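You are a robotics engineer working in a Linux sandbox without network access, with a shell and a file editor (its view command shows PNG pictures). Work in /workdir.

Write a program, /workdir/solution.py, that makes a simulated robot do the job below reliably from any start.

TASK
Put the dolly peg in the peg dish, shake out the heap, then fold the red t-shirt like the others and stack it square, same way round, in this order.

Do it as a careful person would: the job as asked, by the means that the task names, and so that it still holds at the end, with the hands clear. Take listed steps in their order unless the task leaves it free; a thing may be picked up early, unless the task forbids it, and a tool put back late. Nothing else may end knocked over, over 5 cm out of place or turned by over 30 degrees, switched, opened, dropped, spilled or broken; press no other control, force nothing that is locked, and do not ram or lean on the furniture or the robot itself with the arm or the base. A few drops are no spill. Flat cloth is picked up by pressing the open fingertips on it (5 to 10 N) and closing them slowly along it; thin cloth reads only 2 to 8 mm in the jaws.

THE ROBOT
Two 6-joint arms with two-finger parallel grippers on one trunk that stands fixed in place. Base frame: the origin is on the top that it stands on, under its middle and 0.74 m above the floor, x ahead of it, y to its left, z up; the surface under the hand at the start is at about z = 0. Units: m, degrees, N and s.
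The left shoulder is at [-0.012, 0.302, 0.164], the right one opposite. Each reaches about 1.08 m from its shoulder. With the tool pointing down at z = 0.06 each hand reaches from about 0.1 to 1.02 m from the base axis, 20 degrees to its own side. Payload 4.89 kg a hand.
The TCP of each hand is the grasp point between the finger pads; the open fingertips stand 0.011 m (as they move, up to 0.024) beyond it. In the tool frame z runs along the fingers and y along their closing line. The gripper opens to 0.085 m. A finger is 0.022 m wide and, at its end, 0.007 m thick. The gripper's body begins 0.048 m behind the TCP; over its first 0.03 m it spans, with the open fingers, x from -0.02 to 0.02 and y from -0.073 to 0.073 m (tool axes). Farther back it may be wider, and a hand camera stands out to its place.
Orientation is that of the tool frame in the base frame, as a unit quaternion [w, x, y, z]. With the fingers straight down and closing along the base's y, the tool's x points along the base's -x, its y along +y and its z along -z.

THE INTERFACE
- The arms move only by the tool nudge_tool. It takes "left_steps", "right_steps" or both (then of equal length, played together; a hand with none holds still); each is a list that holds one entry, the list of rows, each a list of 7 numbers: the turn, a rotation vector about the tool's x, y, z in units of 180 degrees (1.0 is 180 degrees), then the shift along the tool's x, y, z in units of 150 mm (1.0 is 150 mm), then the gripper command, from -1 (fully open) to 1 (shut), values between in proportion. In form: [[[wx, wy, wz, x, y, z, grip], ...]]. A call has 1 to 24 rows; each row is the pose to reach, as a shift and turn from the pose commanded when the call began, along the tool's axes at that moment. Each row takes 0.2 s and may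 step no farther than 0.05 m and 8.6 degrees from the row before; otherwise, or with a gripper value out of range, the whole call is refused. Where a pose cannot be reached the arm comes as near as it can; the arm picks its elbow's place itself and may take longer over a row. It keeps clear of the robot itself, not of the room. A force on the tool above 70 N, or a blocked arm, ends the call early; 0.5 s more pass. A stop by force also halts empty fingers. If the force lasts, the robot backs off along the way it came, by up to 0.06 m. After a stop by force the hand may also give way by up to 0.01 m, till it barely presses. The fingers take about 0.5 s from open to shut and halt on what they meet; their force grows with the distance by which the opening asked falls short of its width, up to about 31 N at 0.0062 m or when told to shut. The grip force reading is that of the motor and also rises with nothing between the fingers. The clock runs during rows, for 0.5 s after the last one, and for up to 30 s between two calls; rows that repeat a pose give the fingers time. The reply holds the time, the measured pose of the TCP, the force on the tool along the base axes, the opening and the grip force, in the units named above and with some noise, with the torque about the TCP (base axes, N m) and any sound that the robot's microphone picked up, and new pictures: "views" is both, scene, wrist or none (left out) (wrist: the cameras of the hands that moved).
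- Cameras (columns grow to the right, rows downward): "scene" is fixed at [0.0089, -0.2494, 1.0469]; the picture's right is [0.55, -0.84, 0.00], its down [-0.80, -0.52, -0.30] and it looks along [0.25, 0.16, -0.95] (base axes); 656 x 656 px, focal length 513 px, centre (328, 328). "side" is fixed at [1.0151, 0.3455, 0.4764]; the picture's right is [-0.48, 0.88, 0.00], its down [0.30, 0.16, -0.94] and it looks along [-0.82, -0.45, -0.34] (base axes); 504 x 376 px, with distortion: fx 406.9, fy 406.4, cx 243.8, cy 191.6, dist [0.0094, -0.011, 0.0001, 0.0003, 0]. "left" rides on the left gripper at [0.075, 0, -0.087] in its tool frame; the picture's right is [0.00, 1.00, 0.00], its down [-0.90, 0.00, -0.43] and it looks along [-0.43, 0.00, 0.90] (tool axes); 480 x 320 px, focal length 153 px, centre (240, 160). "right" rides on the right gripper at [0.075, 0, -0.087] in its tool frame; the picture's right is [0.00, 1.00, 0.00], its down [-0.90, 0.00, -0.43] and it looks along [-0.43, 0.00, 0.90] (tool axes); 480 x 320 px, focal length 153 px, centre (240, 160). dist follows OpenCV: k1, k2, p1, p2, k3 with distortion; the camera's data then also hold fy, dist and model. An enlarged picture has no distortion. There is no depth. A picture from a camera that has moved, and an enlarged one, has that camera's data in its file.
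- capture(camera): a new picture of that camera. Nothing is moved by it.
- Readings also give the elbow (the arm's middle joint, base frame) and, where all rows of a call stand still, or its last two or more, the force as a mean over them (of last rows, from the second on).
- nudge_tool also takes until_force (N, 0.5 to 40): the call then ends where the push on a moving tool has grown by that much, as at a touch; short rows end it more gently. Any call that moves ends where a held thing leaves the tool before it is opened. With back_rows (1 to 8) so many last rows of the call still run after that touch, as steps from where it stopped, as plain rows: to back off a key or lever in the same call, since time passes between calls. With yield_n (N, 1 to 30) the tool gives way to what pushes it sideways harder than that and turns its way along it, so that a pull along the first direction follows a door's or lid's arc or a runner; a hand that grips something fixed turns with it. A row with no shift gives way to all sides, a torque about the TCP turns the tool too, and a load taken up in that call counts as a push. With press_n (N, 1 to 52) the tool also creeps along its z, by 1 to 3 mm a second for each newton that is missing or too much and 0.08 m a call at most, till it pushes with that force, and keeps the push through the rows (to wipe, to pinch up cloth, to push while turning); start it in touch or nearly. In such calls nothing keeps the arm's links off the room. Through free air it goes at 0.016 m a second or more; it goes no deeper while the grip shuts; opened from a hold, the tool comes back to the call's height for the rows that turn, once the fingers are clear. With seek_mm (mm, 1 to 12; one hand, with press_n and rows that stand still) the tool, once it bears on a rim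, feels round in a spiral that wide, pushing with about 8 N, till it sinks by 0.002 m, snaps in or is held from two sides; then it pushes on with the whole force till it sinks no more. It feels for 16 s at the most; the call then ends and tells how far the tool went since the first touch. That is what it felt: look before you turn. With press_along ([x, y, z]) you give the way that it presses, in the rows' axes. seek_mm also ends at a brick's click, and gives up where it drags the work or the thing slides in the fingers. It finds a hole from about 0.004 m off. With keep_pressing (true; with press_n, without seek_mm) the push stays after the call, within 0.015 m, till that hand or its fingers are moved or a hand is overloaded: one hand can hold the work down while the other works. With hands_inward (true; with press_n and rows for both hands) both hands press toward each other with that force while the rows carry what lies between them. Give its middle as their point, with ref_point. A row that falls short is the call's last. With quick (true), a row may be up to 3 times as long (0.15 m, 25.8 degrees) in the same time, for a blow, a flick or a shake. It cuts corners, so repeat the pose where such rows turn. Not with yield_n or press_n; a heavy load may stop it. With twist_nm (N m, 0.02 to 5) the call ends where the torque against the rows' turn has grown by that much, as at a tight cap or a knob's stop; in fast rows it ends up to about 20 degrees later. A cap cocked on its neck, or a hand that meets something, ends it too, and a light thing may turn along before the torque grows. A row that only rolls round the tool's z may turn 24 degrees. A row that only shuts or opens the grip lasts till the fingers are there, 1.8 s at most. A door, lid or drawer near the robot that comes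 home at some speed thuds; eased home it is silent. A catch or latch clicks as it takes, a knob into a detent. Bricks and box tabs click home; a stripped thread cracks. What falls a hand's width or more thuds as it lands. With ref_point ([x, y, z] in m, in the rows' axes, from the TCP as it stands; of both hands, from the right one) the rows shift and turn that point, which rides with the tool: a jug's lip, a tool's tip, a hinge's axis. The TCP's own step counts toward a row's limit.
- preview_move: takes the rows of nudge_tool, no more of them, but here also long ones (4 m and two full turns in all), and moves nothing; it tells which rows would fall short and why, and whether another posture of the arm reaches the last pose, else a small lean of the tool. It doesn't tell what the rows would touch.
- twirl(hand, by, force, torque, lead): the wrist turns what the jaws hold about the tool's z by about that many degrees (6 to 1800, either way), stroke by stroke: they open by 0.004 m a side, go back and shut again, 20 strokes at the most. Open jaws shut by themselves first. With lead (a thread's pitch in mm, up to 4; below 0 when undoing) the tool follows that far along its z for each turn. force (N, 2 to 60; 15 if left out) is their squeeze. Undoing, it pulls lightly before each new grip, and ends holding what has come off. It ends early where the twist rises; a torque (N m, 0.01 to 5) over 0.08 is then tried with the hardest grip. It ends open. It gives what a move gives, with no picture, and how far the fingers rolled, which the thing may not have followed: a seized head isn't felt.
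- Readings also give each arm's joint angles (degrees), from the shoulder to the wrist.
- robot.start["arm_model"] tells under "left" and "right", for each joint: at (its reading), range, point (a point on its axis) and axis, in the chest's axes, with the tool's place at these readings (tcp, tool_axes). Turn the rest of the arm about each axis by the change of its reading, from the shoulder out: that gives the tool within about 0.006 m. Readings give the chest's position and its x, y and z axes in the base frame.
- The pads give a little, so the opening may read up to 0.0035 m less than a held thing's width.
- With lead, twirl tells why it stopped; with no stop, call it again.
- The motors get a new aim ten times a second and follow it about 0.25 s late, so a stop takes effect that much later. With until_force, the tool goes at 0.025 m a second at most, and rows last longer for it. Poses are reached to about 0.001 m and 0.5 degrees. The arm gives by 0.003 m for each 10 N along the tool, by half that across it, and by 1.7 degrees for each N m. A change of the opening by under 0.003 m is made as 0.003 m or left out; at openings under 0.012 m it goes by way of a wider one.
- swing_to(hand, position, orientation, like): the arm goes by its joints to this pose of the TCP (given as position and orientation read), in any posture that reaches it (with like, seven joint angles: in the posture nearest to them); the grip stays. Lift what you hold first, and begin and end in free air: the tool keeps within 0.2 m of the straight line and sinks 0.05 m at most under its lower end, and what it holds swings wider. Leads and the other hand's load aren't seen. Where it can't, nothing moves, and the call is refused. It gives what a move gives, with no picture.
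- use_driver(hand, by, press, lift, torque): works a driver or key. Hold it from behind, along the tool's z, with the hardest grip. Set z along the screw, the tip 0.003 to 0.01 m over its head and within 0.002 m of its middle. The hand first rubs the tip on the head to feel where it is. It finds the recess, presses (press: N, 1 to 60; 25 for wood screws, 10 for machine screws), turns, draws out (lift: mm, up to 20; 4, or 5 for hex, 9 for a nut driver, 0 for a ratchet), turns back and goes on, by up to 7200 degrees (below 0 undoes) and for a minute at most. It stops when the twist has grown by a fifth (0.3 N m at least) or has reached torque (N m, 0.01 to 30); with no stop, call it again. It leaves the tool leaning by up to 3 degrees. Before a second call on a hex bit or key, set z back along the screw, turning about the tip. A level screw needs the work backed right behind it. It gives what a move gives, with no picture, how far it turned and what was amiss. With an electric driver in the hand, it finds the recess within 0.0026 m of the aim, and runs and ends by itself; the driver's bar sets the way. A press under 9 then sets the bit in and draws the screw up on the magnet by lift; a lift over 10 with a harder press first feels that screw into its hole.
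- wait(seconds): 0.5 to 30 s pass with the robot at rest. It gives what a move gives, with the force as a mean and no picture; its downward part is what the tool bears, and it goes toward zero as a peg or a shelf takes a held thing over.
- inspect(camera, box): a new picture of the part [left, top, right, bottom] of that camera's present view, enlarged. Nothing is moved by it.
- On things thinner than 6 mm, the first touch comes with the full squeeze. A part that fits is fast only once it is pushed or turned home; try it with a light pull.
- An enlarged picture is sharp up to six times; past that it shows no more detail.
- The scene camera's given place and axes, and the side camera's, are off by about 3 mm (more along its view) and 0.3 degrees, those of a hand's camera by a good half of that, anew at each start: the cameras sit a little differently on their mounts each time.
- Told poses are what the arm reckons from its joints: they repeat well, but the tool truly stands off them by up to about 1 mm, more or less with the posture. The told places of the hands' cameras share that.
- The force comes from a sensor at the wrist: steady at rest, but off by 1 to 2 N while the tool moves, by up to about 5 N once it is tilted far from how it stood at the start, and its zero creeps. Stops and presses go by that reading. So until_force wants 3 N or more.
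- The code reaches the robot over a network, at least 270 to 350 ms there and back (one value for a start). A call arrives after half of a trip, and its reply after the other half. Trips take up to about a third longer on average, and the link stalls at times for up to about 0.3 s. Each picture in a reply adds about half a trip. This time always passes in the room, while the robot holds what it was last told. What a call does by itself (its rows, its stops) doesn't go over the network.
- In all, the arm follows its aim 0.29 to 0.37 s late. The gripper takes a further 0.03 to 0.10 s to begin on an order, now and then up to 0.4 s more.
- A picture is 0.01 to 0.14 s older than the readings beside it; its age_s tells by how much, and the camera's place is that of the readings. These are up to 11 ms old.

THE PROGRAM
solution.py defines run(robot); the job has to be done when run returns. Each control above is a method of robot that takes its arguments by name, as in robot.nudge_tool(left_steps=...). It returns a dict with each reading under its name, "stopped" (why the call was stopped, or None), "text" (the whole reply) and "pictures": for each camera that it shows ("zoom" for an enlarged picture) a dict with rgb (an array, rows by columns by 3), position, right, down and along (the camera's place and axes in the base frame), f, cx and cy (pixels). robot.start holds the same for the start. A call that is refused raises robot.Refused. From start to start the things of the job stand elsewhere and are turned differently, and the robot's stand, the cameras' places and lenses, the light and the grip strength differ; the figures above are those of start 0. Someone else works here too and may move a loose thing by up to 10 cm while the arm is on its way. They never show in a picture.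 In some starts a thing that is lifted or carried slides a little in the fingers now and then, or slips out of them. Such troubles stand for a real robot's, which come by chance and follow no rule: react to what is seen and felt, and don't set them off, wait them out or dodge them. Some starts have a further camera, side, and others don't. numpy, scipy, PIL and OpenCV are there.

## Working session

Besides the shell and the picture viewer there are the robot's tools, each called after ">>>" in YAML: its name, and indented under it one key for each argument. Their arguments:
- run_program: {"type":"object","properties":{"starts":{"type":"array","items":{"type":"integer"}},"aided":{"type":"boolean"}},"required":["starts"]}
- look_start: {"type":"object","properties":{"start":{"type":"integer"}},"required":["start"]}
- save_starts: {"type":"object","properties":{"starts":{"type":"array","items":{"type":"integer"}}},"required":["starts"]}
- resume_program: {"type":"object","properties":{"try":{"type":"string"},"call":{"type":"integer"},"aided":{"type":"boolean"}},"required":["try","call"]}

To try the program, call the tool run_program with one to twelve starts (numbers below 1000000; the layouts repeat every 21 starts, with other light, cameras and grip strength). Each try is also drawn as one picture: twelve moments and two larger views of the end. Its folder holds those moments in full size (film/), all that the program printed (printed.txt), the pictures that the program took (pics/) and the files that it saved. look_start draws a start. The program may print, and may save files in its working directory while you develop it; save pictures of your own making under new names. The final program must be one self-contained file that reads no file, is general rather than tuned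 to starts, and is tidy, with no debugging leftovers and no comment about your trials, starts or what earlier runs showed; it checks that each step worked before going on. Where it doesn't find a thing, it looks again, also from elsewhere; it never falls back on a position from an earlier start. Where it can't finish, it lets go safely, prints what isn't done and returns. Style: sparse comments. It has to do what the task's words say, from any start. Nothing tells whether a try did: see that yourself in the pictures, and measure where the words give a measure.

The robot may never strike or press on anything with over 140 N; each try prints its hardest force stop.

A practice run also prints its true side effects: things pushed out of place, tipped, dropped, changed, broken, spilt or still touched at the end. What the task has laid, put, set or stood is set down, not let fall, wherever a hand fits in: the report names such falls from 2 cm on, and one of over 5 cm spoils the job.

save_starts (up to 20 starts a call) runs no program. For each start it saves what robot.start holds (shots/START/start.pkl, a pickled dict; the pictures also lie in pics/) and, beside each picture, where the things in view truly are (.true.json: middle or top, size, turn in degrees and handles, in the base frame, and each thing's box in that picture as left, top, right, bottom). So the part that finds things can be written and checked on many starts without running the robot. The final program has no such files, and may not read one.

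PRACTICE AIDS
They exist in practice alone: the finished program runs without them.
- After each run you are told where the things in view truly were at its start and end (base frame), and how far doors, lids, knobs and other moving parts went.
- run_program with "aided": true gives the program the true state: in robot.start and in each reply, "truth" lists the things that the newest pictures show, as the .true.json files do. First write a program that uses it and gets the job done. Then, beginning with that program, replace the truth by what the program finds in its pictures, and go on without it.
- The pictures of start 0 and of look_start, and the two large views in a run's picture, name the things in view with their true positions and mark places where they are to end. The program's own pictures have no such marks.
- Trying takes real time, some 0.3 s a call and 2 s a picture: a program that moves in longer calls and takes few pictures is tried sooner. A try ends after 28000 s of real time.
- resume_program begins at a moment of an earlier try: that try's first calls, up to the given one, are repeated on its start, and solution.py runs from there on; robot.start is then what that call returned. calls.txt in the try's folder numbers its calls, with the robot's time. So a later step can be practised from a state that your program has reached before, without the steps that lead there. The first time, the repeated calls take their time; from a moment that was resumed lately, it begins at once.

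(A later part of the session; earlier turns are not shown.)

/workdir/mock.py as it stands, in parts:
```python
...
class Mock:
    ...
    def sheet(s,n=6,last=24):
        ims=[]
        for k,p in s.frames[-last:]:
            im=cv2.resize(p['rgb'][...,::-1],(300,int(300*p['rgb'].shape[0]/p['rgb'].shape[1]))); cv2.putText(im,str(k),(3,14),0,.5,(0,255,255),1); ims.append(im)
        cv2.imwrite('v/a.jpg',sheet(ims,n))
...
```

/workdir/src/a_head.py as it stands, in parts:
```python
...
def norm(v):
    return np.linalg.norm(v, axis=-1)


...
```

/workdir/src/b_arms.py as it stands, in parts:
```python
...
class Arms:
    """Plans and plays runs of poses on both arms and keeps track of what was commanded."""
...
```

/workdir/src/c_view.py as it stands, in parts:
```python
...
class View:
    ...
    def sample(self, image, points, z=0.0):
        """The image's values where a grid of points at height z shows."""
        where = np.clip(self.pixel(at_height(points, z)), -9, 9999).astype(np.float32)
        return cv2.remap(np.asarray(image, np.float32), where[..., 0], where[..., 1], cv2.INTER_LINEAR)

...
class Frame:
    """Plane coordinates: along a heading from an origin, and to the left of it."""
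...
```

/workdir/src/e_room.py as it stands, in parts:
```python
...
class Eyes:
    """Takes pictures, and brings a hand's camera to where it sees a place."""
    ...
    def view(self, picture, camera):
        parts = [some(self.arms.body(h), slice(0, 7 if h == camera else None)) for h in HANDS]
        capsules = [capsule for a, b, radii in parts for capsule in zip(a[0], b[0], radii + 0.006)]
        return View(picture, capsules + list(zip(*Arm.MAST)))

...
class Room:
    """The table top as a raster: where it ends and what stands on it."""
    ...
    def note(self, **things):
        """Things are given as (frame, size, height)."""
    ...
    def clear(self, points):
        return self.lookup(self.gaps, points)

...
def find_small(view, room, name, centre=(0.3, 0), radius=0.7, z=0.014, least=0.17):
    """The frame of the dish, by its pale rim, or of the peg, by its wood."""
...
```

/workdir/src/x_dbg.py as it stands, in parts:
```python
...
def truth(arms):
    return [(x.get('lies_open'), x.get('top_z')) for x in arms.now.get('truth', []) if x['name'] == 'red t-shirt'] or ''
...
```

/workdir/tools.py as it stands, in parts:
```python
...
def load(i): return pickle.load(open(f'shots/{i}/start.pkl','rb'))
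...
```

```bash
cd /workdir && sed -n 331,620p src/g_job.py
```

```text
        return [hold.at(aim.world((along - short, aside)), PILE_TOP + height, line)
                for short, height in ((hang + 0.012, hang + 0.06), (hang + 0.012, hang + 0.015), (hang - 0.012, hang - 0.035), (0.095, 0.1), (0, 0.02))]

    def handedness(self):
        """+1 if the left hand had better bring the wearer's left shoulder to the pile, else -1."""
        costs = {}
        for handed, flips in itertools.product((1, -1), itertools.product((0, 1), repeat=2)):
            spots = self.pile.world(abreast(0, 0.13, -handed))
            picks = {h: pose(spot, 0, self.hands.yaws(h, spot, self.pile.axes[1])[flip]) for h, spot, flip in zip(HANDS, spots, flips)}
            costs[handed, flips] = self.hands.cost(self.stacking_stops(Hold(picks, 10), handed)[::2])
        log('handedness', np.round(list(costs.values())))  #DBG
        return min(costs, key=costs.get)[0]

    def turn_face_down(self, outline, lie, face, misses, beyonds):
        """Lays the shirt, whose upper face is known, a step nearer to lying ready to fold."""
        wanted, plans = self.handed, []
        grips = [self.grip(outline, lie, "shoulder", side, misses, beyond) for side, beyond in zip((1, -1), beyonds)]
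        direct = self.site("shoulder", wanted, None, wanted, True)[0]
        for cost, share, pair, kept in self.shares(grips):
            order = -face * kept
            more, site = self.site("shoulder", order, pair, wanted, True)
            plans.append((cost + more, share, site, order))
            for other in (1, -1) if order != wanted else ():
                more, site = self.site("shoulder", other, pair, -other)
                plans.append((cost + more + direct + 25, share, site, other))
        cost, *plan = min(plans, key=first)
        log('facing', face, [(round(p[0]), p[3]) for p in plans], round(direct))  #DBG
        if cost < direct + 110:
            return self.lay(*plan, 0.394, 0.256 + 0.85 * sum(beyonds))
        side = int(self.rng.choice((1, -1)))
        return self.trail(*self.grip(outline, lie, "hem", side), [-face * side * wanted])

    def foldable(self, shirt):
        corners, body = shirt.world(abreast(0.4, 0.16, self.handed)), shirt.world(spaced(PATTERN, 0.03))
        cost = self.sites.pair_cost(*corners) + self.sites.winding(corners, self.pile.world(abreast(0, 0.16, -self.handed)))
        log('   foldable', round(cost), self.room.inside(body).min().round(3), self.room.clear(body).min().round(3))  #DBG
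        planned = self.site("shoulder", self.handed, None, self.handed, True)[0]
        return cost < planned + 100 and self.room.inside(body).min() > -0.03 and self.room.clear(body).min() > -0.015

    def loosen(self, outline, way, fruitless):
        """One step on a shirt whose shape tells nothing yet; returns the way along which it was drawn out, if it was."""
        if way is None:
            return self.trail(*self.corner(outline), shakes=2)
        length, kind = np.ptp(outline.ring @ way), fruitless % 4
        if kind == 3:
            offs = (outline.ring - outline.farthest(way)) @ across(unit(outline.farthest(way) - outline.farthest(-way)))
            return self.trail(*self.tip(outline, across(way) * np.sign(offs[np.abs(offs).argmax()])), shakes=3)
        if length < 0.455 - 0.004 * fruitless:
            return self.trail(*self.tip(outline, -way))
        return self.lay_anyhow([self.tip(outline, way * end) for end in (1, -1)], "ends", 0.3, 0.52)

    def handy(self, outline, lie, name):
        """Whether both corners of the hem, or both shoulders, can be taken where they lie."""
        return (all(self.free(outline, lie, name, side) for side in (1, -1))
                and min(map(first, self.shares([self.grip(outline, lie, name, side) for side in (1, -1)]))) < 150)

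    def shake_out(self):
        """Works the shirt until it lies open and face down; returns its frame, from the middle of the hem, and outline."""
        way, fruitless, lays, misses = None, 0, 0, 0
        while self.arms.now["time_s"] < TOO_LATE:
            outline = self.see()
            misfit, lie = self.matcher.fit(outline)[0]
            flat_misfit, shirt, fault = self.matcher.flat(outline)
            log('   fit %.2f flat %.2f fault %.3f' % (misfit, flat_misfit, fault), lie.numbers.round(2))  #DBG
            last_way, way, face = way, None, 0
            if flat_misfit < 0.18:
                face = 1 if self.faces_up(shirt) else -1
                reach = np.array([sleeve_reach(shirt, outline, side) for side in (1, -1)])
                log('REACH', reach.round(3), 'face', face, 'lays', lays)  #DBG
                if face < 0 and fault < 0.012 + 0.003 * lays and reach.min() > 0.22 - 0.009 * lays and self.foldable(shirt):
                    return shirt, outline
                # Held beyond the shoulder, a sleeve curls less; held by the neck, one that is doubled over falls free.
                beyonds = np.where((reach < 0.178) & (lays % 2 == 0), -0.04, np.clip(reach - 0.165, 0.01, 0.035))
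                misfit, lie = flat_misfit, Lie(*shirt.world(MIDDLE), shirt.angle)
            pair = [name for name in ("shoulder", "hem") if misfit < 0.18 and self.handy(outline, lie, name)]
            try:
                if not pair or misses > 1:
                    way, fruitless = self.loosen(outline, last_way, fruitless), fruitless + 1
                elif "hem" in pair and (lays % 6 == 5 or len(pair) == 1):
                    lays += 1
                    self.lay_anyhow([self.grip(outline, lie, "hem", s, misses) for s in (1, -1)], "hem", 0.434, 0.285)
                elif face:
                    lays += 1
                    way = self.turn_face_down(outline, lie, face, misses, beyonds)
                else:
                    self.lay_anyhow([self.grip(outline, lie, "shoulder", s, misses) for s in (1, -1)], "shoulder", 0.394, 0.256)
                fruitless, misses = 0 if pair else fruitless, 0
            except Dropped:
                log('   DROPPED', [self.arms.opening(h) for h in HANDS])  #DBG
                misses += 1
                self.hands.let_go()
        raise GiveUp("the shirt would not lie open")

    # ------------------------------------------------------------ folding and stacking

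    def tried(self, step, *arguments):
        """Does a step with the cloth, and lets go safely if it fails."""
        try:
            step(*arguments)
        except Dropped:
            log('   DROPPED', [self.arms.opening(h) for h in HANDS])  #DBG
            self.hands.let_go()
            return False
        return True

    @staticmethod
    def fold_grip(shirt, outline, name, side, crease):
        """Point, way out and path of a place on the edge that is turned in along a crease."""
        ahead, aside = shirt.axes * [[1], [side]]
        if name == "hem":
            corner = outline.farthest(aside - 0.6 * ahead, shirt.world(mark(name, side)), 0.08)
            point, out, slack, low = outline.nearest(corner + 0.02 * ahead + 0.005 * aside), aside, 0.004, 0.012
        else:
            point = outline.farthest(aside, shirt.world((0.325, side * 0.22)), 0.1)
            band = outline.ring[(norm(outline.ring - shirt.world((0.325, side * 0.2))) < 0.075) & ((point - outline.ring) @ aside < 0.02)]
            point = outline.nearest(band.mean(0) if len(band) else point)
            out, slack, low = outline.outward(point), 0.024, 0.024
        along, far = shirt.local(point) * (1, side)
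        start, end = point - 0.007 * out, shirt.world((along, side * (2 * crease + slack - far)))
        log('   grip', name, np.round([along, far], 3))  #DBG
        share = np.arange(1, 7) / 6
        heights = low * share + 0.3 * norm(end - start) * np.sin(np.pi * share)
        return start, out, np.c_[start + np.outer((1 - np.cos(np.pi * share)) / 2, end - start), heights]

    def fold_side(self, shirt, outline, side):
        """Turns one side in: with both hands where they can, and then what still stands out."""
        crease = self.pile_size[1] / 2
        for _ in range(4):
            over = (side * extents(shirt, outline, (0.035, 0.25, 0.28, 0.31, 0.35))).max(0) - crease
            log('   over', side, over.round(3))  #DBG
            names = [name for name, worst in (("sleeve", over[1:].max()), ("hem", over[0])) if worst > 0.018]
            if not names:
                break
            grips = [self.fold_grip(shirt, outline, name, side, crease) for name in names]
            cost = self.hands.share_out(grips)[0]
            log('fold', side, names, round(cost))  #DBG
            self.tried(self.hands.lead, grips[:1] if cost > 80 else grips, -side * shirt.axes[1])
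            outline = self.see()
        return outline

    def strip(self, shirt, outline):
        """The frame of the shirt with its sides turned in, and its fault (1 at the limit)."""
        stations = np.arange(0.03, 0.39, 0.025)
        sides = extents(shirt, outline, stations)
        slope, aside = stats.siegelslopes(sides.mean(0), stations)
        frame = Frame(shirt.world((0, aside)), shirt.angle + np.degrees(slope))
        hem = np.median(extents(frame, outline, np.linspace(-0.07, 0.07, 8), 1)[1])
        length, widths = frame.local(outline.ring)[:, 0].max() - hem, np.ptp(sides, axis=0)
        log('strip', np.round([aside, np.degrees(slope), hem, length], 3), widths.round(3))  #DBG
        fault = max(abs(length - CUT["collar"][0]) / 0.02, np.abs(widths + 0.008 - self.pile_size[1]).max() / 0.035)
        return Frame(frame.world((hem, 0)), frame.angle), fault

    def halve(self, strip, outline, depth):
        """Brings the shoulders of the strip over onto its hem."""
        ahead, aside = strip.axes
        options = []
        for order in (1, -1):
            corners = {h: outline.farthest(ahead + 1.2 * SIDE[h] * order * aside) for h in HANDS}
            for yaws in itertools.product(*[self.hands.yaws(h, corners[h], ahead) for h in HANDS]):
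                hold = Hold({h: pose(corners[h] - 0.016 * SIDE[h] * order * aside - depth * ahead, 0, yaw, 0.045,
                                     -3 * ahead - 8 * SIDE[h] * order * aside) for h, yaw in zip(HANDS, yaws)}, 8)
                options.append([hold.picks, hold.at(strip.world((0.04, 0)), 0.035, hold.line, 20 * ahead)])
        hold = Hold(self.hands.cheapest(options)[0], 8)
        along, off = strip.local(hold.middle)
        skew, end = wrap(hold.line - strip.angle - 90, 180), 0.422 - along
        log('halve', np.round([along, off, hold.width, skew], 3))  #DBG
        self.hands.pinch(hold.picks, 0.016)
        hold.width += 0.01
        stops = [hold.at(strip.world((s, off)), z, hold.line - 2 * share * skew, 20 * share * ahead) for s, z, share in (
            (along - 0.02, 0.06, 0.15), (along - 0.09, 0.14, 0.45), (0.21, 0.185, 0.7), (end + 0.1, 0.13, 0.9), (end, 0.038, 1))]
        self.hands.carry(stops, 0.03, rest=1)
        self.centre, self.radius = strip.world((0.11, 0)), 0.18
        self.hands.release(dict.fromkeys(HANDS, -ahead), 0.015, 0.034, 0.05)

    def fold(self, shirt, outline, ease):
        """Folds the open shirt in three and then in half; returns the package, or None if a fold went wrong."""
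        self.centre, self.radius = shirt.world(MIDDLE), 0.28
        outline = self.fold_side(shirt, outline, 1)
        shirt = self.matcher.settle(shirt, outline, 1)[0]
        outline = self.fold_side(shirt, outline, -1)
        for depth in (0.01, 0.015, 0.02):
            strip, fault = self.strip(shirt, outline)
            if fault > ease:
                log('BAD STRIP %.2f' % fault)  #DBG
                return None
            self.tried(self.halve, strip, outline, depth)
            outline = self.see(0.018)
            if np.ptp(outline.ring @ strip.axes[0]) < 0.38:
                return Package(self.view, outline, strip.angle + 180, 0.025)
        return None

    def table_fault(self, folded):
        """How far a package on the table is from being fit to stack (1 at the limit); it settles a little as it is carried."""
        faults = [*np.abs(folded.size + 0.005 - self.pile_size) / 0.021, folded.jut / 0.013, (0.92 - folded.fill) / 0.08, folded.creases / 0.052]
        log('folded', folded.frame.origin.round(3), round(folded.frame.angle), 'size', folded.size.round(3), 'fill %.2f jut %.3f collar %.3f %.3f creases %.3f' % (folded.fill, folded.jut, folded.collar, folded.collar_aside, folded.creases), np.round(faults, 2))  #DBG
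        return max(faults)

    def pile_fault(self, folded):
        """How far a package is from lying neat and square on the pile (1 at the limit)."""
        local = self.pile.local(folded.outline.ring)
        edges = np.abs([local.max(0), local.min(0)] - np.outer((1, -1), self.pile_size / 2))
        below = [o.ring for o in self.view.outlines(self.view.like(self.pile_colour), PILE_TOP) if o.area > 0.001]
        showing = [folded.frame.beyond(ring, folded.size) for ring in below]
        faults = [*np.abs(folded.size - self.pile_size) / 0.021, edges.max() / 0.019, folded.jut / 0.012, (0.92 - folded.fill) / 0.07,
                  folded.creases / 0.03, (0.09 - folded.collar) / 0.042, abs(folded.collar_aside) / 0.019,
                  max([out.max() for out in showing if out.min() < 0.02], default=0) / 0.022]
        log('folded', folded.frame.origin.round(3), round(folded.frame.angle), 'size', folded.size.round(3), 'fill %.2f jut %.3f collar %.3f %.3f creases %.3f' % (folded.fill, folded.jut, folded.collar, folded.collar_aside, folded.creases), np.round(faults, 2))  #DBG
        log('RESULT', self.pile.local(folded.frame.origin).round(3), round(wrap(folded.frame.angle - self.pile.angle)), (folded.size - self.pile_size).round(3), 'fault %.2f' % max(faults))  #DBG
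        return max(faults)

    def lift_over(self, folded, deeper, least):
        """Takes the folded shirt by both sides near its collar and lays it on the pile."""
        ahead, aside = folded.frame.axes
        along, options = folded.size[0] / 2 - 0.05 - deeper, []
        edges = extents(folded.frame, folded.outline, [along])[:, 0]
        for handed in (1, -1):
            spots = folded.frame.world([(along, edge - np.sign(edge) * (0.018 + deeper)) for edge in edges])[::-handed]
            for yaws in itertools.product(*[self.hands.yaws(h, spot, aside) for h, spot in zip(HANDS, spots)]):
                hold = Hold({h: pose(spot, 0, yaw, 0.055, 10 * SIDE[h] * handed * aside) for h, spot, yaw in zip(HANDS, spots, yaws)}, 10)
                hold.width += 0.004
                options.append([hold.picks, *self.stacking_stops(hold, handed, along, edges.mean())])
        picks, *stops = self.hands.cheapest(options)
        hold = Hold(picks, 10)
        log('stack', hold.middle.round(3), round(hold.line), 'width %.3f along %.3f' % (hold.width, along))  #DBG
        self.hands.pinch(picks, 0.02)
        self.hands.check(HANDS, least)
        top = stops[0]["left"][2]
        self.hands.carry([hold.at(hold.middle - 0.03 * ahead, 0.1, hold.line), hold.at(hold.middle - 0.12 * ahead, top, hold.line), stops[0]], rest=3)
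        self.centre, self.radius = self.pile.origin, 0.18
        self.hands.carry(stops[1:], 0.03, rest=1)
        log('   laid', {h: self.arms.sent[h][3:6].round().tolist() for h in HANDS})  #DBG
        outs = {h: unit(stops[-1][h][:2] - stops[-1][OTHER[h]][:2]) for h in HANDS}
        inward = max(-self.arms.sent[h][4:6] @ out for h, out in outs.items())
        self.hands.release(outs, np.clip(0.019 - 0.0004 * inward, 0.008, 0.016), 0.04)

    def stack(self, folded, ease):
        """Brings a neat package onto the pile; returns its fault there, which is endless if it didn't get there."""
        for deeper, least in ((0, 0.0048), (0.003, 0.0048), (0.006, 0.0006)):
            if self.table_fault(folded) > ease or self.room.clear(folded.frame.origin) < 0.05:
                break
            self.measure_pile(self.pile.origin)
            if self.tried(self.lift_over, folded, deeper, least):
                outline = self.see(PILE_TOP + 0.02)
                return self.pile_fault(Package(self.view, outline, self.pile.angle, PILE_TOP + 0.027))
            outline = self.see(0.018)
            folded = Package(self.view, outline, folded.frame.angle, 0.025)
        return np.inf

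    def put_shirt_away(self):
        """Shakes out, folds and stacks the shirt; where it isn't neat, begins anew and asks a little less."""
        self.plan_sites()
        dump(self)  #DBG
        for count in itertools.count():
            ease = 4 if self.arms.now["time_s"] > LATE else np.clip(0.93 + 0.07 * count, 1, 1.3)
            log('ROUND', ease, round(self.arms.now['time_s']))  #DBG
            folded = self.fold(*self.shake_out(), ease)
            fault = self.stack(folded, ease) if folded else np.inf
            if fault <= ease:
                break
        self.room.note(pile=(self.pile, self.pile_size + 0.018, 2 * PILE_TOP))
        if fault > 1.3:
            raise GiveUp("it is on the pile, but not quite neat and square")

    def check_peg(self):
        dish = self.find_dish(self.room.things["dish"][0].origin)
        peg = find_small(self.view, self.room, "peg", dish.origin, 0.145, 0.02)
        if peg and not self.in_dish(peg, dish, 0.04):
            self.put_peg_away()

    def attempt(self, name, step):
        try:
            step()
        except Exception as reason:
            import traceback; log(traceback.format_exc())  #DBG
            print(f"Not done: {name} ({reason})")
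            if self.hands:
                self.hands.let_go()
            return False
        return True


def run(robot):
    if dev(robot): return  #DBG
    job = Job(robot)
    if job.attempt("the whole job", job.survey):
        job.attempt("putting the peg in the dish", job.put_peg_away)
        job.attempt("folding and stacking the red t-shirt", job.put_shirt_away)
        job.attempt("the last look at the peg", job.check_peg)
        job.hands.let_go()
```

```bash
cd /workdir && ls shots | tr '\n' ' '; ls shots/2000 shots/2000/pics; ls t*.py; cat runs/020_start1008/log.txt | head -20; python3 - <<'E'
from PIL import Image
import glob
ims=[Image.open(sorted(glob.glob(f'shots/{s}/pics/*scene.png'))[0]).resize((400,400)) for s in range(2000,2020)]
W=Image.new('RGB',(2000,1600))
for k,im in enumerate(ims): W.paste(im,(k%5*400,k//5*400))
W.save('v/a.jpg',quality=85)
E
```

```text
0 1 10 106 11 12 127 13 14 148 15 16 169 17 18 19 190 2 20 2000 2001 2002 2003 2004 2005 2006 2007 2008 2009 2010 2011 2012 2013 2014 2015 2016 2017 2018 2019 21 211 22 23 232 24 25 26 27 28 29 3 30 31 32 33 34 35 36 37 38 39 4 43 5 6 64 7 8 85 9 shots/2000:
pics
start.pkl

shots/2000/pics:
000_left.json
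000_left.png
000_left.true.json
000_right.json
000_right.png
000_right.true.json
000_scene.json
000_scene.png
000_scene.true.json
000_side.json
000_side.png
000_side.true.json
t1.py
t10.py
t11.py
t12.py
t13.py
t14.py
t15.py
t16.py
t17.py
t18.py
t19.py
t2.py
t20.py
t21.py
t22.py
t23.py
t24.py
t25.py
t26.py
t27.py
t28.py
t29.py
t3.py
t30.py
t31.py
t4.py
t5.py
t6.py
t7.py
t8.py
t9.py
t_fk.py
tools.py
top.py
   pile [0.116 0.189] 173 [0.218 0.18  0.914 0.015 0.05 ]
   dish score 0.45 [0.311 0.085] 90.0
   dish score 0.44 [0.308 0.091] 90.0
   peg score 0.12 [0.287 0.078] 84.0
handedness [42. 47. 56. 61. 36. 41. 87. 92.]
ROUND 1.0 14
see 30 [ 0.306 -0.464  8.93   0.21   0.193] 0.03 
   fit 1.46 flat 3.70 fault 0.198 [  0.27  -0.54 355.95 270.13  -0.  ]
   costs [15. 27.  1. 65.]
trail right [ 0.392 -0.43 ] [ 0.49 -0.51] [0.56 0.02]
   pinched {'right': ([0.392, -0.431, 0.003], [-13.0, 0.0, 0.0], 0.0054, 8.7)}
see 64 [ 0.484 -0.169 86.584  0.436  0.191] 0.055 
   fit 0.35 flat 1.54 fault 0.145 [  0.41  -0.18 256.05 269.83  -0.  ]
   costs [8. 8. 4. 1.]
trail right [ 0.426 -0.37 ] [ 0.49 -0.51] [0.56 0.02]
   pinched {'right': ([0.428, -0.37, 0.002], [58.0, 0.0, 0.0], 0.0044, 7.7)}
see 97 [  0.531  -0.161 101.135   0.477   0.21 ] 0.059 
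   fit 0.29 flat 1.39 fault 0.148 [  0.64  -0.14 275.78  89.99  -0.  ]
ends [6, 1, 158, 130]
   costs [48. 42.  7. 19.]
```

View /workdir/v/a.jpg

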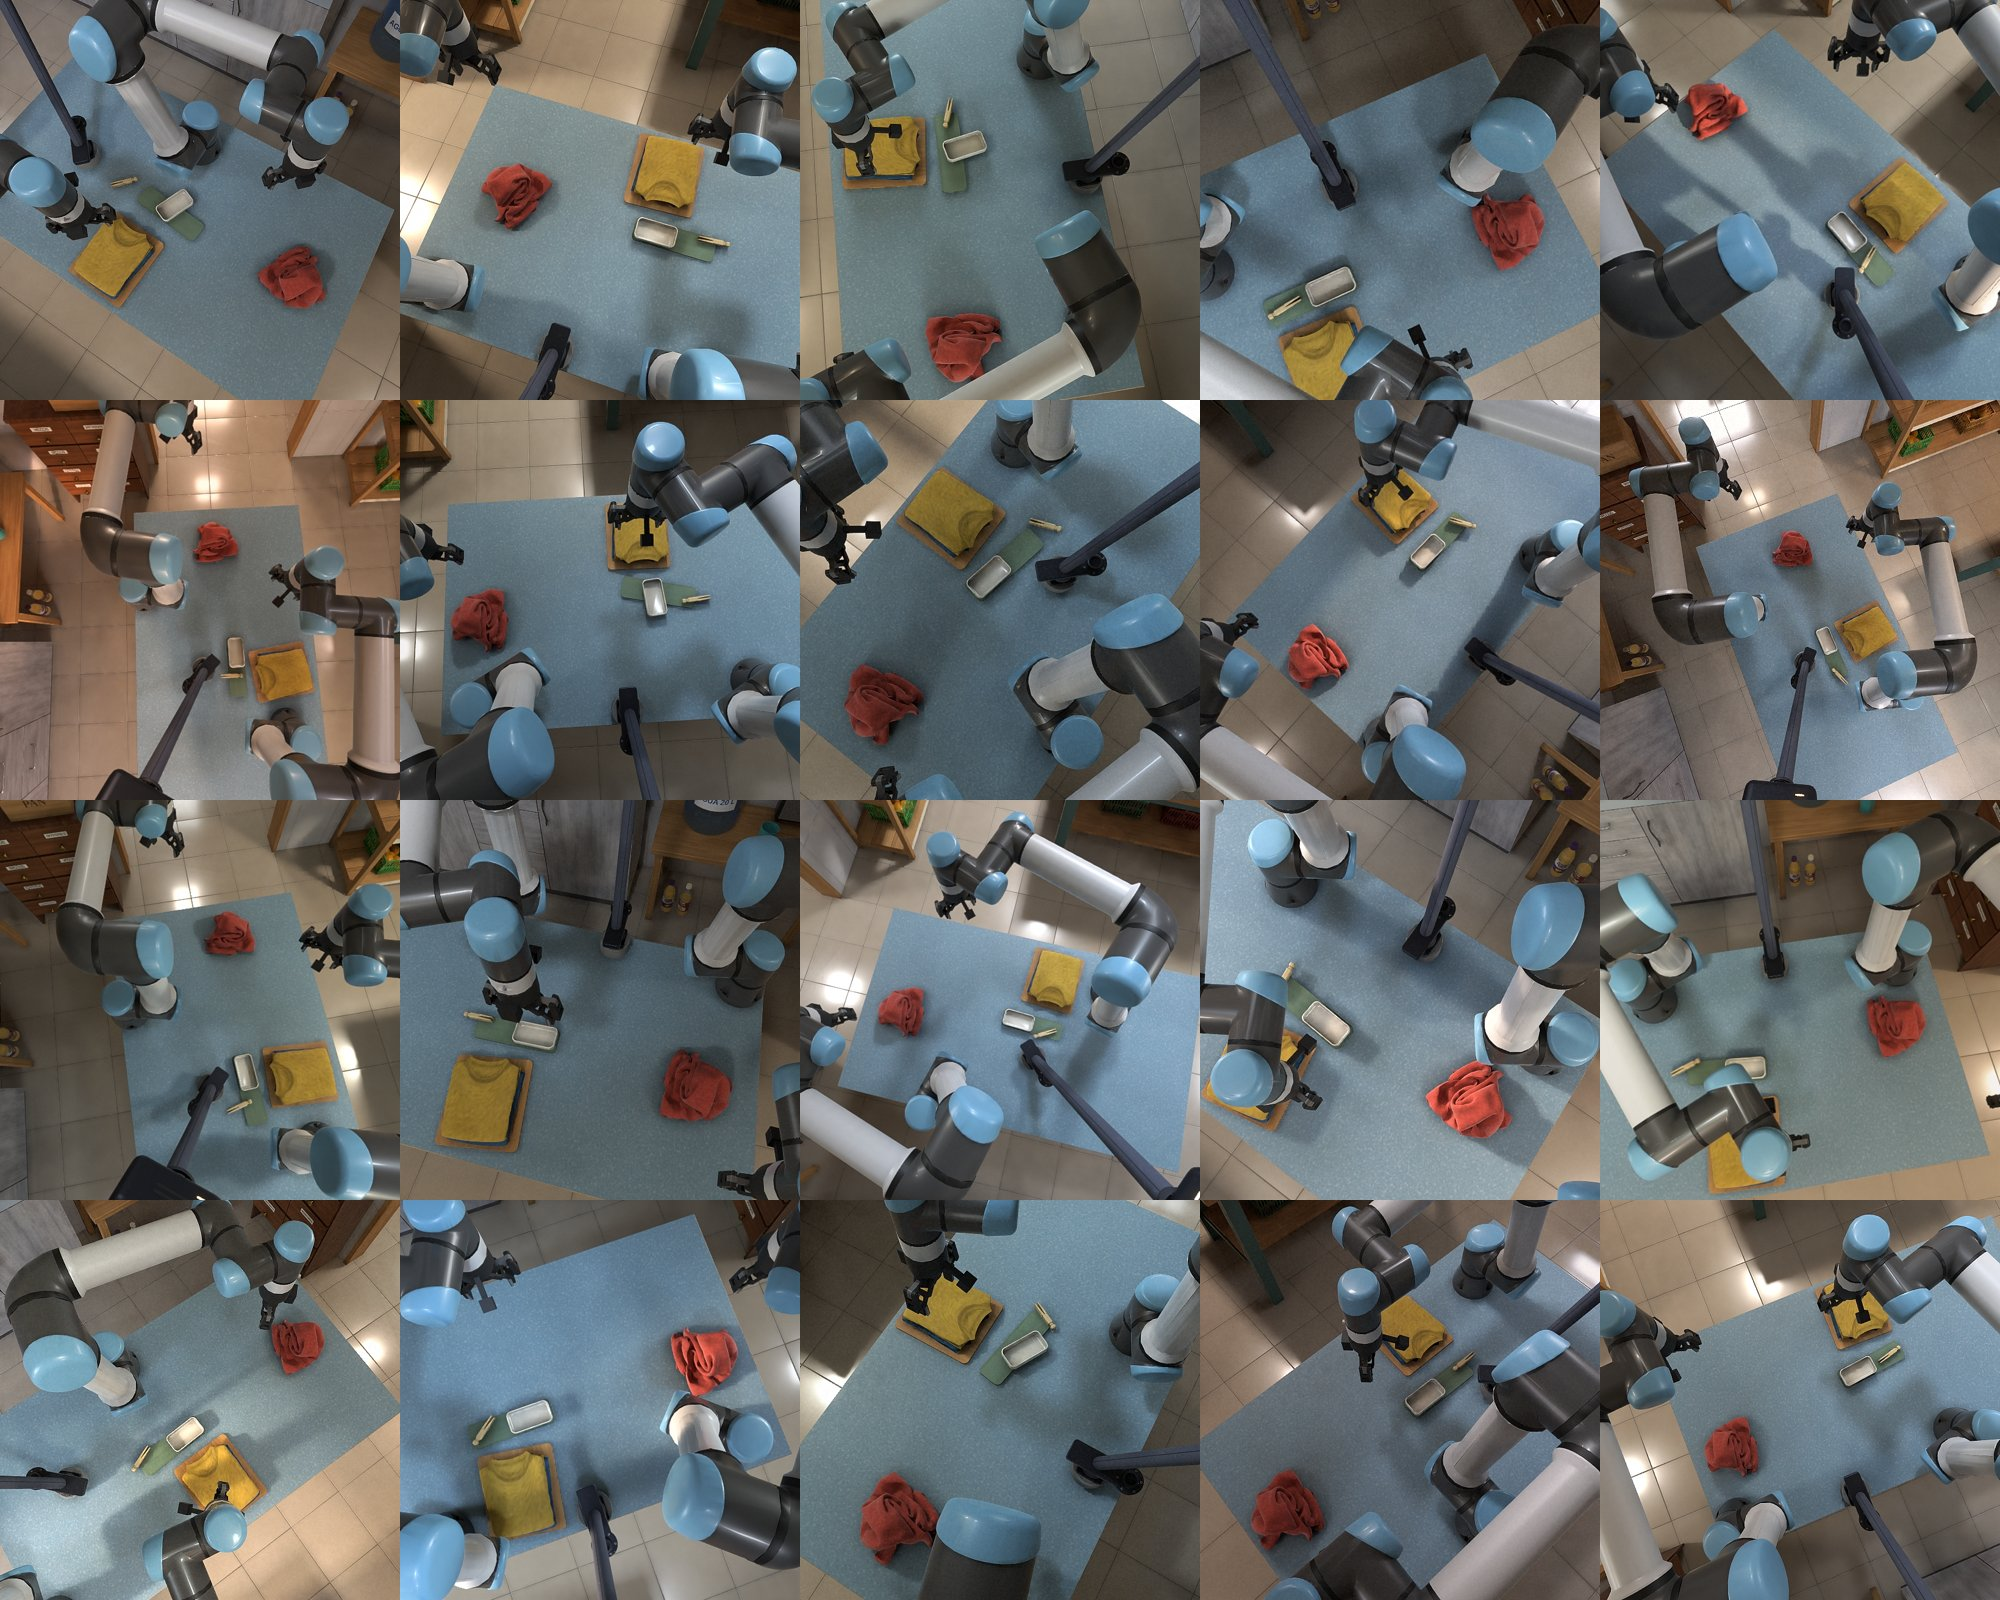

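```bash
cd /workdir && cat m.py | head -80; cat shots/2000/pics/000_scene.true.json | head -60; grep -l "find_small" t*.py
```

```text
from mock import *
import solution, traceback
solution.VAR['print']=len(sys.argv)<3 or sys.argv[2]=='v'
solution.VAR['mock']=1; solution.VAR['cycles']=int(os.environ.get('CYC',1))
if not solution.VAR['print']: solution.log=lambda *a:solution._LOG.append(' '.join(map(str,a)))
for i in map(int,sys.argv[1].split(',')):
    solution._LOG.clear()
    m=Mock(i,layout(i),verbose=solution.VAR['print']); t=time.time()
    try: solution.run(m)
    except Exception: traceback.print_exc()
    L=solution._LOG
    print('==',i,'cpu %.0f sim %.0f'%(time.time()-t,m.t),' '.join(l.split()[0] for l in L if not l.startswith((' ','see'))),[l for l in L if l.startswith("hande")],m.warn[:2],sorted(set(w[1][:9] for w in m.warn)),len(m.warn),flush=True)
    open('v/mock%d.txt'%i,'w').write('\n'.join(L))
m.sheet(6,36)
{"time_s": 0.0, "things": [{"name": "dolly peg", "centre": [0.135, 0.116, 0.008], "size": [0.097, 0.016, 0.016], "yaw": -87.0, "tilt": 0, "foot_top_z": [0.0, 0.016], "box": [181, 290, 226, 308]}, {"name": "peg dish", "top": [0.27, 0.274, 0.012], "size": [0.119, 0.06], "yaw": 113.0}, {"name": "red t-shirt", "centre": [0.602, 0.602, 0.032], "corners": [[0.513, 0.672, 0.007], [0.56, 0.488, 0.003], [0.679, 0.549, 0.003], [0.675, 0.682, 0.011]], "top_z": 0.103, "own_corners": [[0.617, 0.588, 0.021], [0.614, 0.61, 0.001], [0.54, 0.597, 0.001], [0.69, 0.663, 0.007]], "lies_open": 0.19, "neck": [0.582, 0.661, 0.001], "box": [422, 404, 535, 506]}, {"name": "folded yellow t-shirt", "centre": [0.393, 0.046, 0.039], "size": [0.189, 0.229, 0.021], "yaw": 43.0, "tilt": 0, "foot_top_z": [0.029, 0.05], "box": [122, 359, 251, 486]}, {"name": "folded blue t-shirt", "centre":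 [0.401, 0.052, 0.018], "size": [0.189, 0.229, 0.021], "yaw": 41.0, "tilt": 0, "foot_top_z": [0.006, 0.03], "box": [132, 366, 253, 491]}, {"name": "linen board", "centre": [0.397, 0.048, 0.004], "size": [0.216, 0.246, 0.008], "yaw": 42.0, "tilt": 0, "foot_top_z": [0.0, 0.008], "box": [113, 347, 269, 504]}, {"name": "peg board", "centre": [0.287, 0.252, 0.004], "size": [0.251, 0.072, 0.008], "yaw": 39.0, "tilt": 0, "foot_top_z": [0.0, 0.008], "box": [225, 305, 334, 396]}, {"name": "peg dish", "centre": [0.27, 0.274, 0.02], "size": [0.125, 0.066, 0.024], "yaw": 113.0, "tilt": 0, "foot_top_z": [0.008, 0.032], "box": [256, 310, 317, 364]}]}
```

```bash
cd /workdir && cat lc.sh; cat t31.py | head -60; cat tools.py | head -60; ls runs/020_start1008 runs/020_start1008/pics | head -40
```

```text
r=$1; shift
for s in "$@"; do echo; echo "=== $s"; grep -v "score\|peg \|costs\|pinched\|neckline\|   grip\|   over\|pile \[\|laid" runs/${r}_start$s/log.txt | cut -c1-100 | awk '/^see/{printf "\n%s %s|", $2, $NF; next} /^   fit/{printf " f%s F%s e%s |", $2,$4,$6; next} {printf " %s |", $0}' | sed -e 's/  */ /g' | cut -c1-${W:-210}; done
from t28 import *
R=[];C=[];T=[]
for d in sorted(glob.glob('runs/019_start*')+glob.glob('runs/020_start*')):
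    S=parse(d)
    for i,(a,b) in enumerate(zip(S,S[1:])):
        if 'ends' in a['act'] and 'D' not in a['act'] and 'trail' in b['act']:
            u=np.array([np.cos(np.radians(a['l1'])),np.sin(np.radians(a['l1']))])
            dist=min(np.linalg.norm(np.array(b['p'])-a['site']-k*0.245*u) for k in (1,-1))
            seq=''.join({'trail':'t','ends':'E','hem':'H','shoulder':'S','REACH':'R'}.get((s['act'] or '?')[0],'?') for s in S[i+2:i+10])
            R.append((dist,b['a'],b['fit'],seq,a['d'],b['t']))
        if 'trail' in a['act'] and 'D' not in a['act']:
            prev=(S[i-1]['act'] or ['-'])[0] if i else '-'
            T.append((prev,a['a'],b['box'][3],b['a']))
    st=None
    for s in S:
        for l in s['L']:
            if l.startswith('strip'): st=[float(x) for x in re.search(r'\[(.*?)\]',l)[1].split()]; wd=[float(x) for x in re.findall(r'\[(.*?)\]',l)[1].split()]
            if l.startswith('halve'): hv=[float(x) for x in re.search(r'\[(.*?)\]',l)[1].split()]
            m=re.search(r'jut ([\d.]+) collar ([\d.]+) (-?[\d.]+) creases',l)
            if m and float(m[2])>0.04: C.append((len(re.findall(r'\[(.*?)\]',l)[-1].split())>6,st[0],st[1],hv[1],hv[3],float(m[3]),float(m[1])))
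for r in sorted(R): print('%.2f a%.3f f%.2f %s %s %d'%r)
for p in ('trail','ends','-','folded','hem'):
    t=np.array([x[1:] for x in T if x[0]==p]); 
    if len(t): print(p,len(t),t.mean(0).round(3),'long %.2f'%(t[:,1]>0.45).mean(), 'area>.056 %.2f'%(t[:,2]>0.056).mean())
C=np.array(C,float); np.set_printoptions(suppress=True); print(C.round(3))
for k in (0,1):
    c=C[C[:,0]==k]; A=np.c_[c[:,1:5],np.ones(len(c))]; print(np.linalg.lstsq(A,c[:,5],rcond=None)[0].round(4),c[:,5].mean())
import pickle,json,numpy as np,cv2
def load(i): return pickle.load(open(f'shots/{i}/start.pkl','rb'))
def truth(i):
    T={}
    for c in ['scene','left','right','side']:
        try: t=json.load(open(f'shots/{i}/pics/000_{c}.true.json'))
        except: continue
        for x in t['things']: T.setdefault(x['name']+('T' if 'top' in x else ''),x)
    return T
def proj(c,P):
    d=np.asarray(P,float)-np.asarray(c['position'])
    z=d@np.asarray(c['along'])
    return np.stack([c['cx']+c['f']*(d@np.asarray(c['right']))/z,c['cy']+c.get('fy',c['f'])*(d@np.asarray(c['down']))/z],-1)
def ortho(c,x0=-0.3,x1=1.0,y0=-0.8,y1=0.9,res=0.003,z=0,grid=True):
    xs=np.arange(x1,x0,-res);ys=np.arange(y1,y0,-res)
    X,Y=np.meshgrid(xs,ys,indexing='ij')
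    uv=proj(c,np.stack([X,Y,X*0+z],-1)).astype(np.float32)
    im=cv2.remap(np.ascontiguousarray(c['rgb'][...,::-1]),uv[...,0]-.5,uv[...,1]-.5,cv2.INTER_LINEAR)
    if grid:
        for x in np.arange(np.ceil(x0*10)/10,x1,.1):
            for y in np.arange(np.ceil(y0*10)/10,y1,.1):
                cv2.circle(im,(int((y1-y)/res),int((x1-x)/res)),1 if abs(x)>.01 and abs(y)>.01 else 2,(255,255,255),-1)
    return im
def loadpic(path):
    c=json.load(open(path.replace('.png','.json')))
    c['rgb']=cv2.imread(path)[...,::-1].copy()
    for k in ('position','right','down','along'): c[k]=np.array(c[k])
    return c
def sheet(ims,n):
    h=max(i.shape[0] for i in ims);w=max(i.shape[1] for i in ims)
    ims=[cv2.copyMakeBorder(i,0,h-i.shape[0],0,w-i.shape[1],0) for i in ims]
    while len(ims)%n: ims.append(ims[0]*0)
    return np.vstack([np.hstack(ims[k:k+n]) for k in range(0,len(ims),n)])
runs/020_start1008:
calls.txt
film
film.png
log.txt
pics
printed.txt
solution.py
state.pkl

runs/020_start1008/pics:
000_left.json
000_left.png
000_right.json
000_right.png
000_scene.json
000_scene.png
000_side.json
000_side.png
002_zoom.json
002_zoom.png
003_scene.json
003_scene.png
005_zoom.json
005_zoom.png
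006_scene.json
006_scene.png
008_zoom.json
008_zoom.png
009_scene.json
009_scene.png
011_zoom.json
011_zoom.png
014_zoom.json
014_zoom.png
029_zoom.json
029_zoom.png
044_zoom.json
044_zoom.png
061_zoom.json
```

```bash
cd /workdir && cat > t32.py <<'E'
import sys,tools,numpy as np,solution as S,types
L=[]; S.log=lambda *a:L.append(' '.join(map(str,a)))
for i in map(int,sys.argv[1:]):
    st=tools.load(i); T=tools.truth(i)
    R=types.SimpleNamespace(start=st); arms=S.Arms(R); eyes=S.Eyes(arms); g=st['pictures']
    views=[eyes.view(g['scene'],'scene')]+[eyes.view({**g[h],'rgb':g[h]['rgb'][:185]},h) for h in S.HANDS]
    room=S.Room(views,[a.base for a in arms.arm.values()])
    y=T['folded yellow t-shirt']; room.note(pile=(S.Frame(y['centre'][:2],y['yaw']+90),np.array([0.229,0.189])+0.018,0.048))
    out=[]
    for n,k in (('dish','peg dish'),('peg','dolly peg')):
        L.clear(); f=S.find_small(views[0],room,n,least=-1)
        out.append('%s %s err %.3f'%(n,L[0].split()[2],np.linalg.norm(f.origin-T[k]['centre'][:2])) if k in T else n+' ?')
    e=[np.linalg.norm(a-T[k]['centre'][:2]).round(3) if a is not None and k in T else None for a,k in ((room.heap,'red t-shirt'),(room.stack,'folded yellow t-shirt'))]
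    print(i,i%21,*out,e,flush=True)
E
python3 t32.py $(seq 2000 2009) > v/o1.txt 2>&1 & python3 t32.py $(seq 2010 2019) > v/o2.txt 2>&1; wait; cat v/o1.txt v/o2.txt
```

```text
2000 5 dish 0.49 err 0.003 peg 0.37 err 0.005 [np.float64(0.008), np.float64(0.01)]
2001 6 dish 0.39 err 0.008 peg 0.34 err 0.009 [np.float64(0.004), np.float64(0.014)]
2002 7 dish 0.43 err 0.011 peg 0.29 err 0.013 [np.float64(0.009), np.float64(0.018)]
2003 8 dish 0.53 err 0.007 peg 0.30 err 0.009 [np.float64(0.012), np.float64(0.029)]
2004 9 dish ? peg 0.28 err 0.010 [np.float64(0.022), np.float64(0.019)]
Traceback (most recent call last):
  File "/workdir/t32.py", line 8, in <module>
    y=T['folded yellow t-shirt']; room.note(pile=(S.Frame(y['centre'][:2],y['yaw']+90),np.array([0.229,0.189])+0.018,0.048))
      ~^^^^^^^^^^^^^^^^^^^^^^^^^
KeyError: 'folded yellow t-shirt'
Traceback (most recent call last):
  File "/workdir/t32.py", line 8, in <module>
    y=T['folded yellow t-shirt']; room.note(pile=(S.Frame(y['centre'][:2],y['yaw']+90),np.array([0.229,0.189])+0.018,0.048))
      ~^^^^^^^^^^^^^^^^^^^^^^^^^
KeyError: 'folded yellow t-shirt'
```

```bash
cd /workdir && sed -i "s/st=tools.load(i); T=tools.truth(i)/st=tools.load(i); T={**tools.truth(i%21),**tools.truth(i)}/" t32.py && (python3 t32.py $(seq 2004 2011) > v/o1.txt 2>&1 & python3 t32.py $(seq 2012 2019) > v/o2.txt 2>&1; wait; cat v/o1.txt v/o2.txt)
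```

```text
2004 9 dish ? peg 0.28 err 0.010 [np.float64(0.022), np.float64(0.019)]
Traceback (most recent call last):
  File "/workdir/t32.py", line 8, in <module>
    y=T['folded yellow t-shirt']; room.note(pile=(S.Frame(y['centre'][:2],y['yaw']+90),np.array([0.229,0.189])+0.018,0.048))
      ~^^^^^^^^^^^^^^^^^^^^^^^^^
KeyError: 'folded yellow t-shirt'
Traceback (most recent call last):
  File "/workdir/t32.py", line 8, in <module>
    y=T['folded yellow t-shirt']; room.note(pile=(S.Frame(y['centre'][:2],y['yaw']+90),np.array([0.229,0.189])+0.018,0.048))
      ~^^^^^^^^^^^^^^^^^^^^^^^^^
KeyError: 'folded yellow t-shirt'
```

```bash
cd /workdir && python3 - <<'E'
import tools
for i in range(2004,2020): print(i, list(tools.truth(i)))
E
sed -i "s/y=T\['folded yellow t-shirt'\]/y=T.get('folded yellow t-shirt') or T.get('linen board') or T.get('folded blue t-shirt') or dict(centre=[*room.stack,0],yaw=0)/" t32.py && (python3 t32.py $(seq 2004 2011) > v/o1.txt 2>&1 & python3 t32.py $(seq 2012 2019) > v/o2.txt 2>&1; wait; cat v/o1.txt v/o2.txt)
```

```text
2004 ['dolly peg', 'peg dishT', 'red t-shirt', 'folded yellow t-shirt', 'folded blue t-shirt']
2005 ['dolly peg', 'peg dishT', 'red t-shirt', 'peg dish']
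2006 ['dolly peg', 'peg dishT', 'red t-shirt', 'folded yellow t-shirt', 'folded blue t-shirt', 'peg dish', 'linen board', 'peg board']
2007 ['dolly peg', 'peg dishT', 'red t-shirt', 'folded yellow t-shirt', 'folded blue t-shirt', 'peg dish', 'linen board']
2008 ['dolly peg', 'peg dishT', 'red t-shirt', 'folded yellow t-shirt', 'folded blue t-shirt', 'linen board', 'peg dish', 'peg board']
2009 ['dolly peg', 'peg dishT', 'red t-shirt']
2010 ['dolly peg', 'peg dishT', 'red t-shirt']
2011 ['dolly peg', 'peg dishT', 'red t-shirt', 'peg dish', 'folded yellow t-shirt', 'peg board', 'folded blue t-shirt', 'linen board']
2012 ['dolly peg', 'peg dishT', 'red t-shirt']
2013 ['dolly peg', 'peg dishT', 'red t-shirt', 'folded yellow t-shirt', 'folded blue t-shirt', 'peg dish', 'linen board', 'peg board']
2014 ['dolly peg', 'peg dishT', 'red t-shirt', 'folded yellow t-shirt', 'folded blue t-shirt', 'linen board', 'peg dish', 'peg board']
2015 ['dolly peg', 'peg dishT', 'red t-shirt', 'folded yellow t-shirt', 'folded blue t-shirt', 'linen board', 'peg dish', 'peg board']
2016 ['dolly peg', 'peg dishT', 'red t-shirt', 'peg dish', 'peg board']
2017 ['dolly peg', 'peg dishT', 'red t-shirt', 'folded yellow t-shirt', 'folded blue t-shirt', 'linen board', 'peg board', 'peg dish']
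2018 ['dolly peg', 'peg dishT', 'red t-shirt', 'peg dish', 'peg board', 'folded yellow t-shirt', 'folded blue t-shirt', 'linen board']
2019 ['dolly peg', 'peg dishT', 'red t-shirt', 'folded yellow t-shirt', 'folded blue t-shirt', 'linen board', 'peg dish', 'peg board']
2004 9 dish ? peg 0.28 err 0.010 [np.float64(0.022), np.float64(0.019)]
2005 10 dish 0.43 err 0.002 peg 0.27 err 0.157 [np.float64(0.016), None]
2006 11 dish 0.43 err 0.003 peg 0.28 err 0.005 [np.float64(0.009), np.float64(0.014)]
2007 12 dish 0.45 err 0.010 peg 0.40 err 0.012 [np.float64(0.02), np.float64(0.02)]
2008 13 dish 0.41 err 0.008 peg 0.29 err 0.009 [np.float64(0.008), np.float64(0.017)]
2009 14 dish 0.35 err 0.010 peg 0.18 err 0.017 [np.float64(0.017), np.float64(0.001)]
2010 15 dish 0.44 err 0.002 peg 0.24 err 0.013 [np.float64(0.013), np.float64(0.013)]
2011 16 dish 0.37 err 0.004 peg 0.36 err 0.002 [np.float64(0.027), np.float64(0.019)]
2012 17 dish ? peg 0.26 err 0.002 [np.float64(0.015), None]
2013 18 dish 0.43 err 0.008 peg 0.12 err 0.431 [np.float64(0.007), np.float64(0.023)]
2014 19 dish 0.17 err 0.005 peg 0.34 err 0.009 [np.float64(0.008), np.float64(0.018)]
2015 20 dish 0.45 err 0.011 peg 0.34 err 0.011 [np.float64(0.003), np.float64(0.01)]
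2016 0 dish 0.60 err 0.007 peg 0.31 err 0.007 [np.float64(0.005), None]
2017 1 dish 0.41 err 0.004 peg 0.37 err 0.003 [np.float64(0.025), np.float64(0.019)]
2018 2 dish 0.41 err 0.001 peg 0.33 err 0.002 [np.float64(0.01), np.float64(0.032)]
2019 3 dish 0.40 err 0.011 peg 0.28 err 0.010 [np.float64(0.013), np.float64(0.02)]
```

```bash
cd /workdir && cat > t33.py <<'E'
import sys,tools,numpy as np,solution as S,types,cv2
L=[]; S.log=lambda *a:L.append(' '.join(map(str,a)))
ims=[]
for i in map(int,sys.argv[1:]):
    st=tools.load(i); T={**tools.truth(i%21),**tools.truth(i)}
    R=types.SimpleNamespace(start=st); arms=S.Arms(R); eyes=S.Eyes(arms); g=st['pictures']
    views=[eyes.view(g['scene'],'scene')]+[eyes.view({**g[h],'rgb':g[h]['rgb'][:185]},h) for h in S.HANDS]
    room=S.Room(views,[a.base for a in arms.arm.values()])
    v=views[0]; im=v.rgb.copy(); im[v.open==0]//=2
    ims.append(im[...,::-1])
    o=np.dstack([v.sample(v.rgb[...,k],room.cells) for k in (2,1,0)]).astype('u1'); o[np.abs(room.edge)<0.004]=255; o[room.fixed]//=2
    ims.append(cv2.resize(o,None,fx=1.55,fy=1.55))
    print(i,room.stack,g['scene']['position'])
cv2.imwrite('v/a.jpg',tools.sheet(ims,2))
E
python3 t33.py 2005 2012 2016
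```

```text
2005 [ 0.21628768 -0.27904325] [0.0754 0.0912 1.2071]
2012 [ 0.22759309 -0.26689827] [0.1314 0.0781 1.1464]
2016 [0.12131802 0.19639223] [ 0.1741 -0.0738  1.1271]
```

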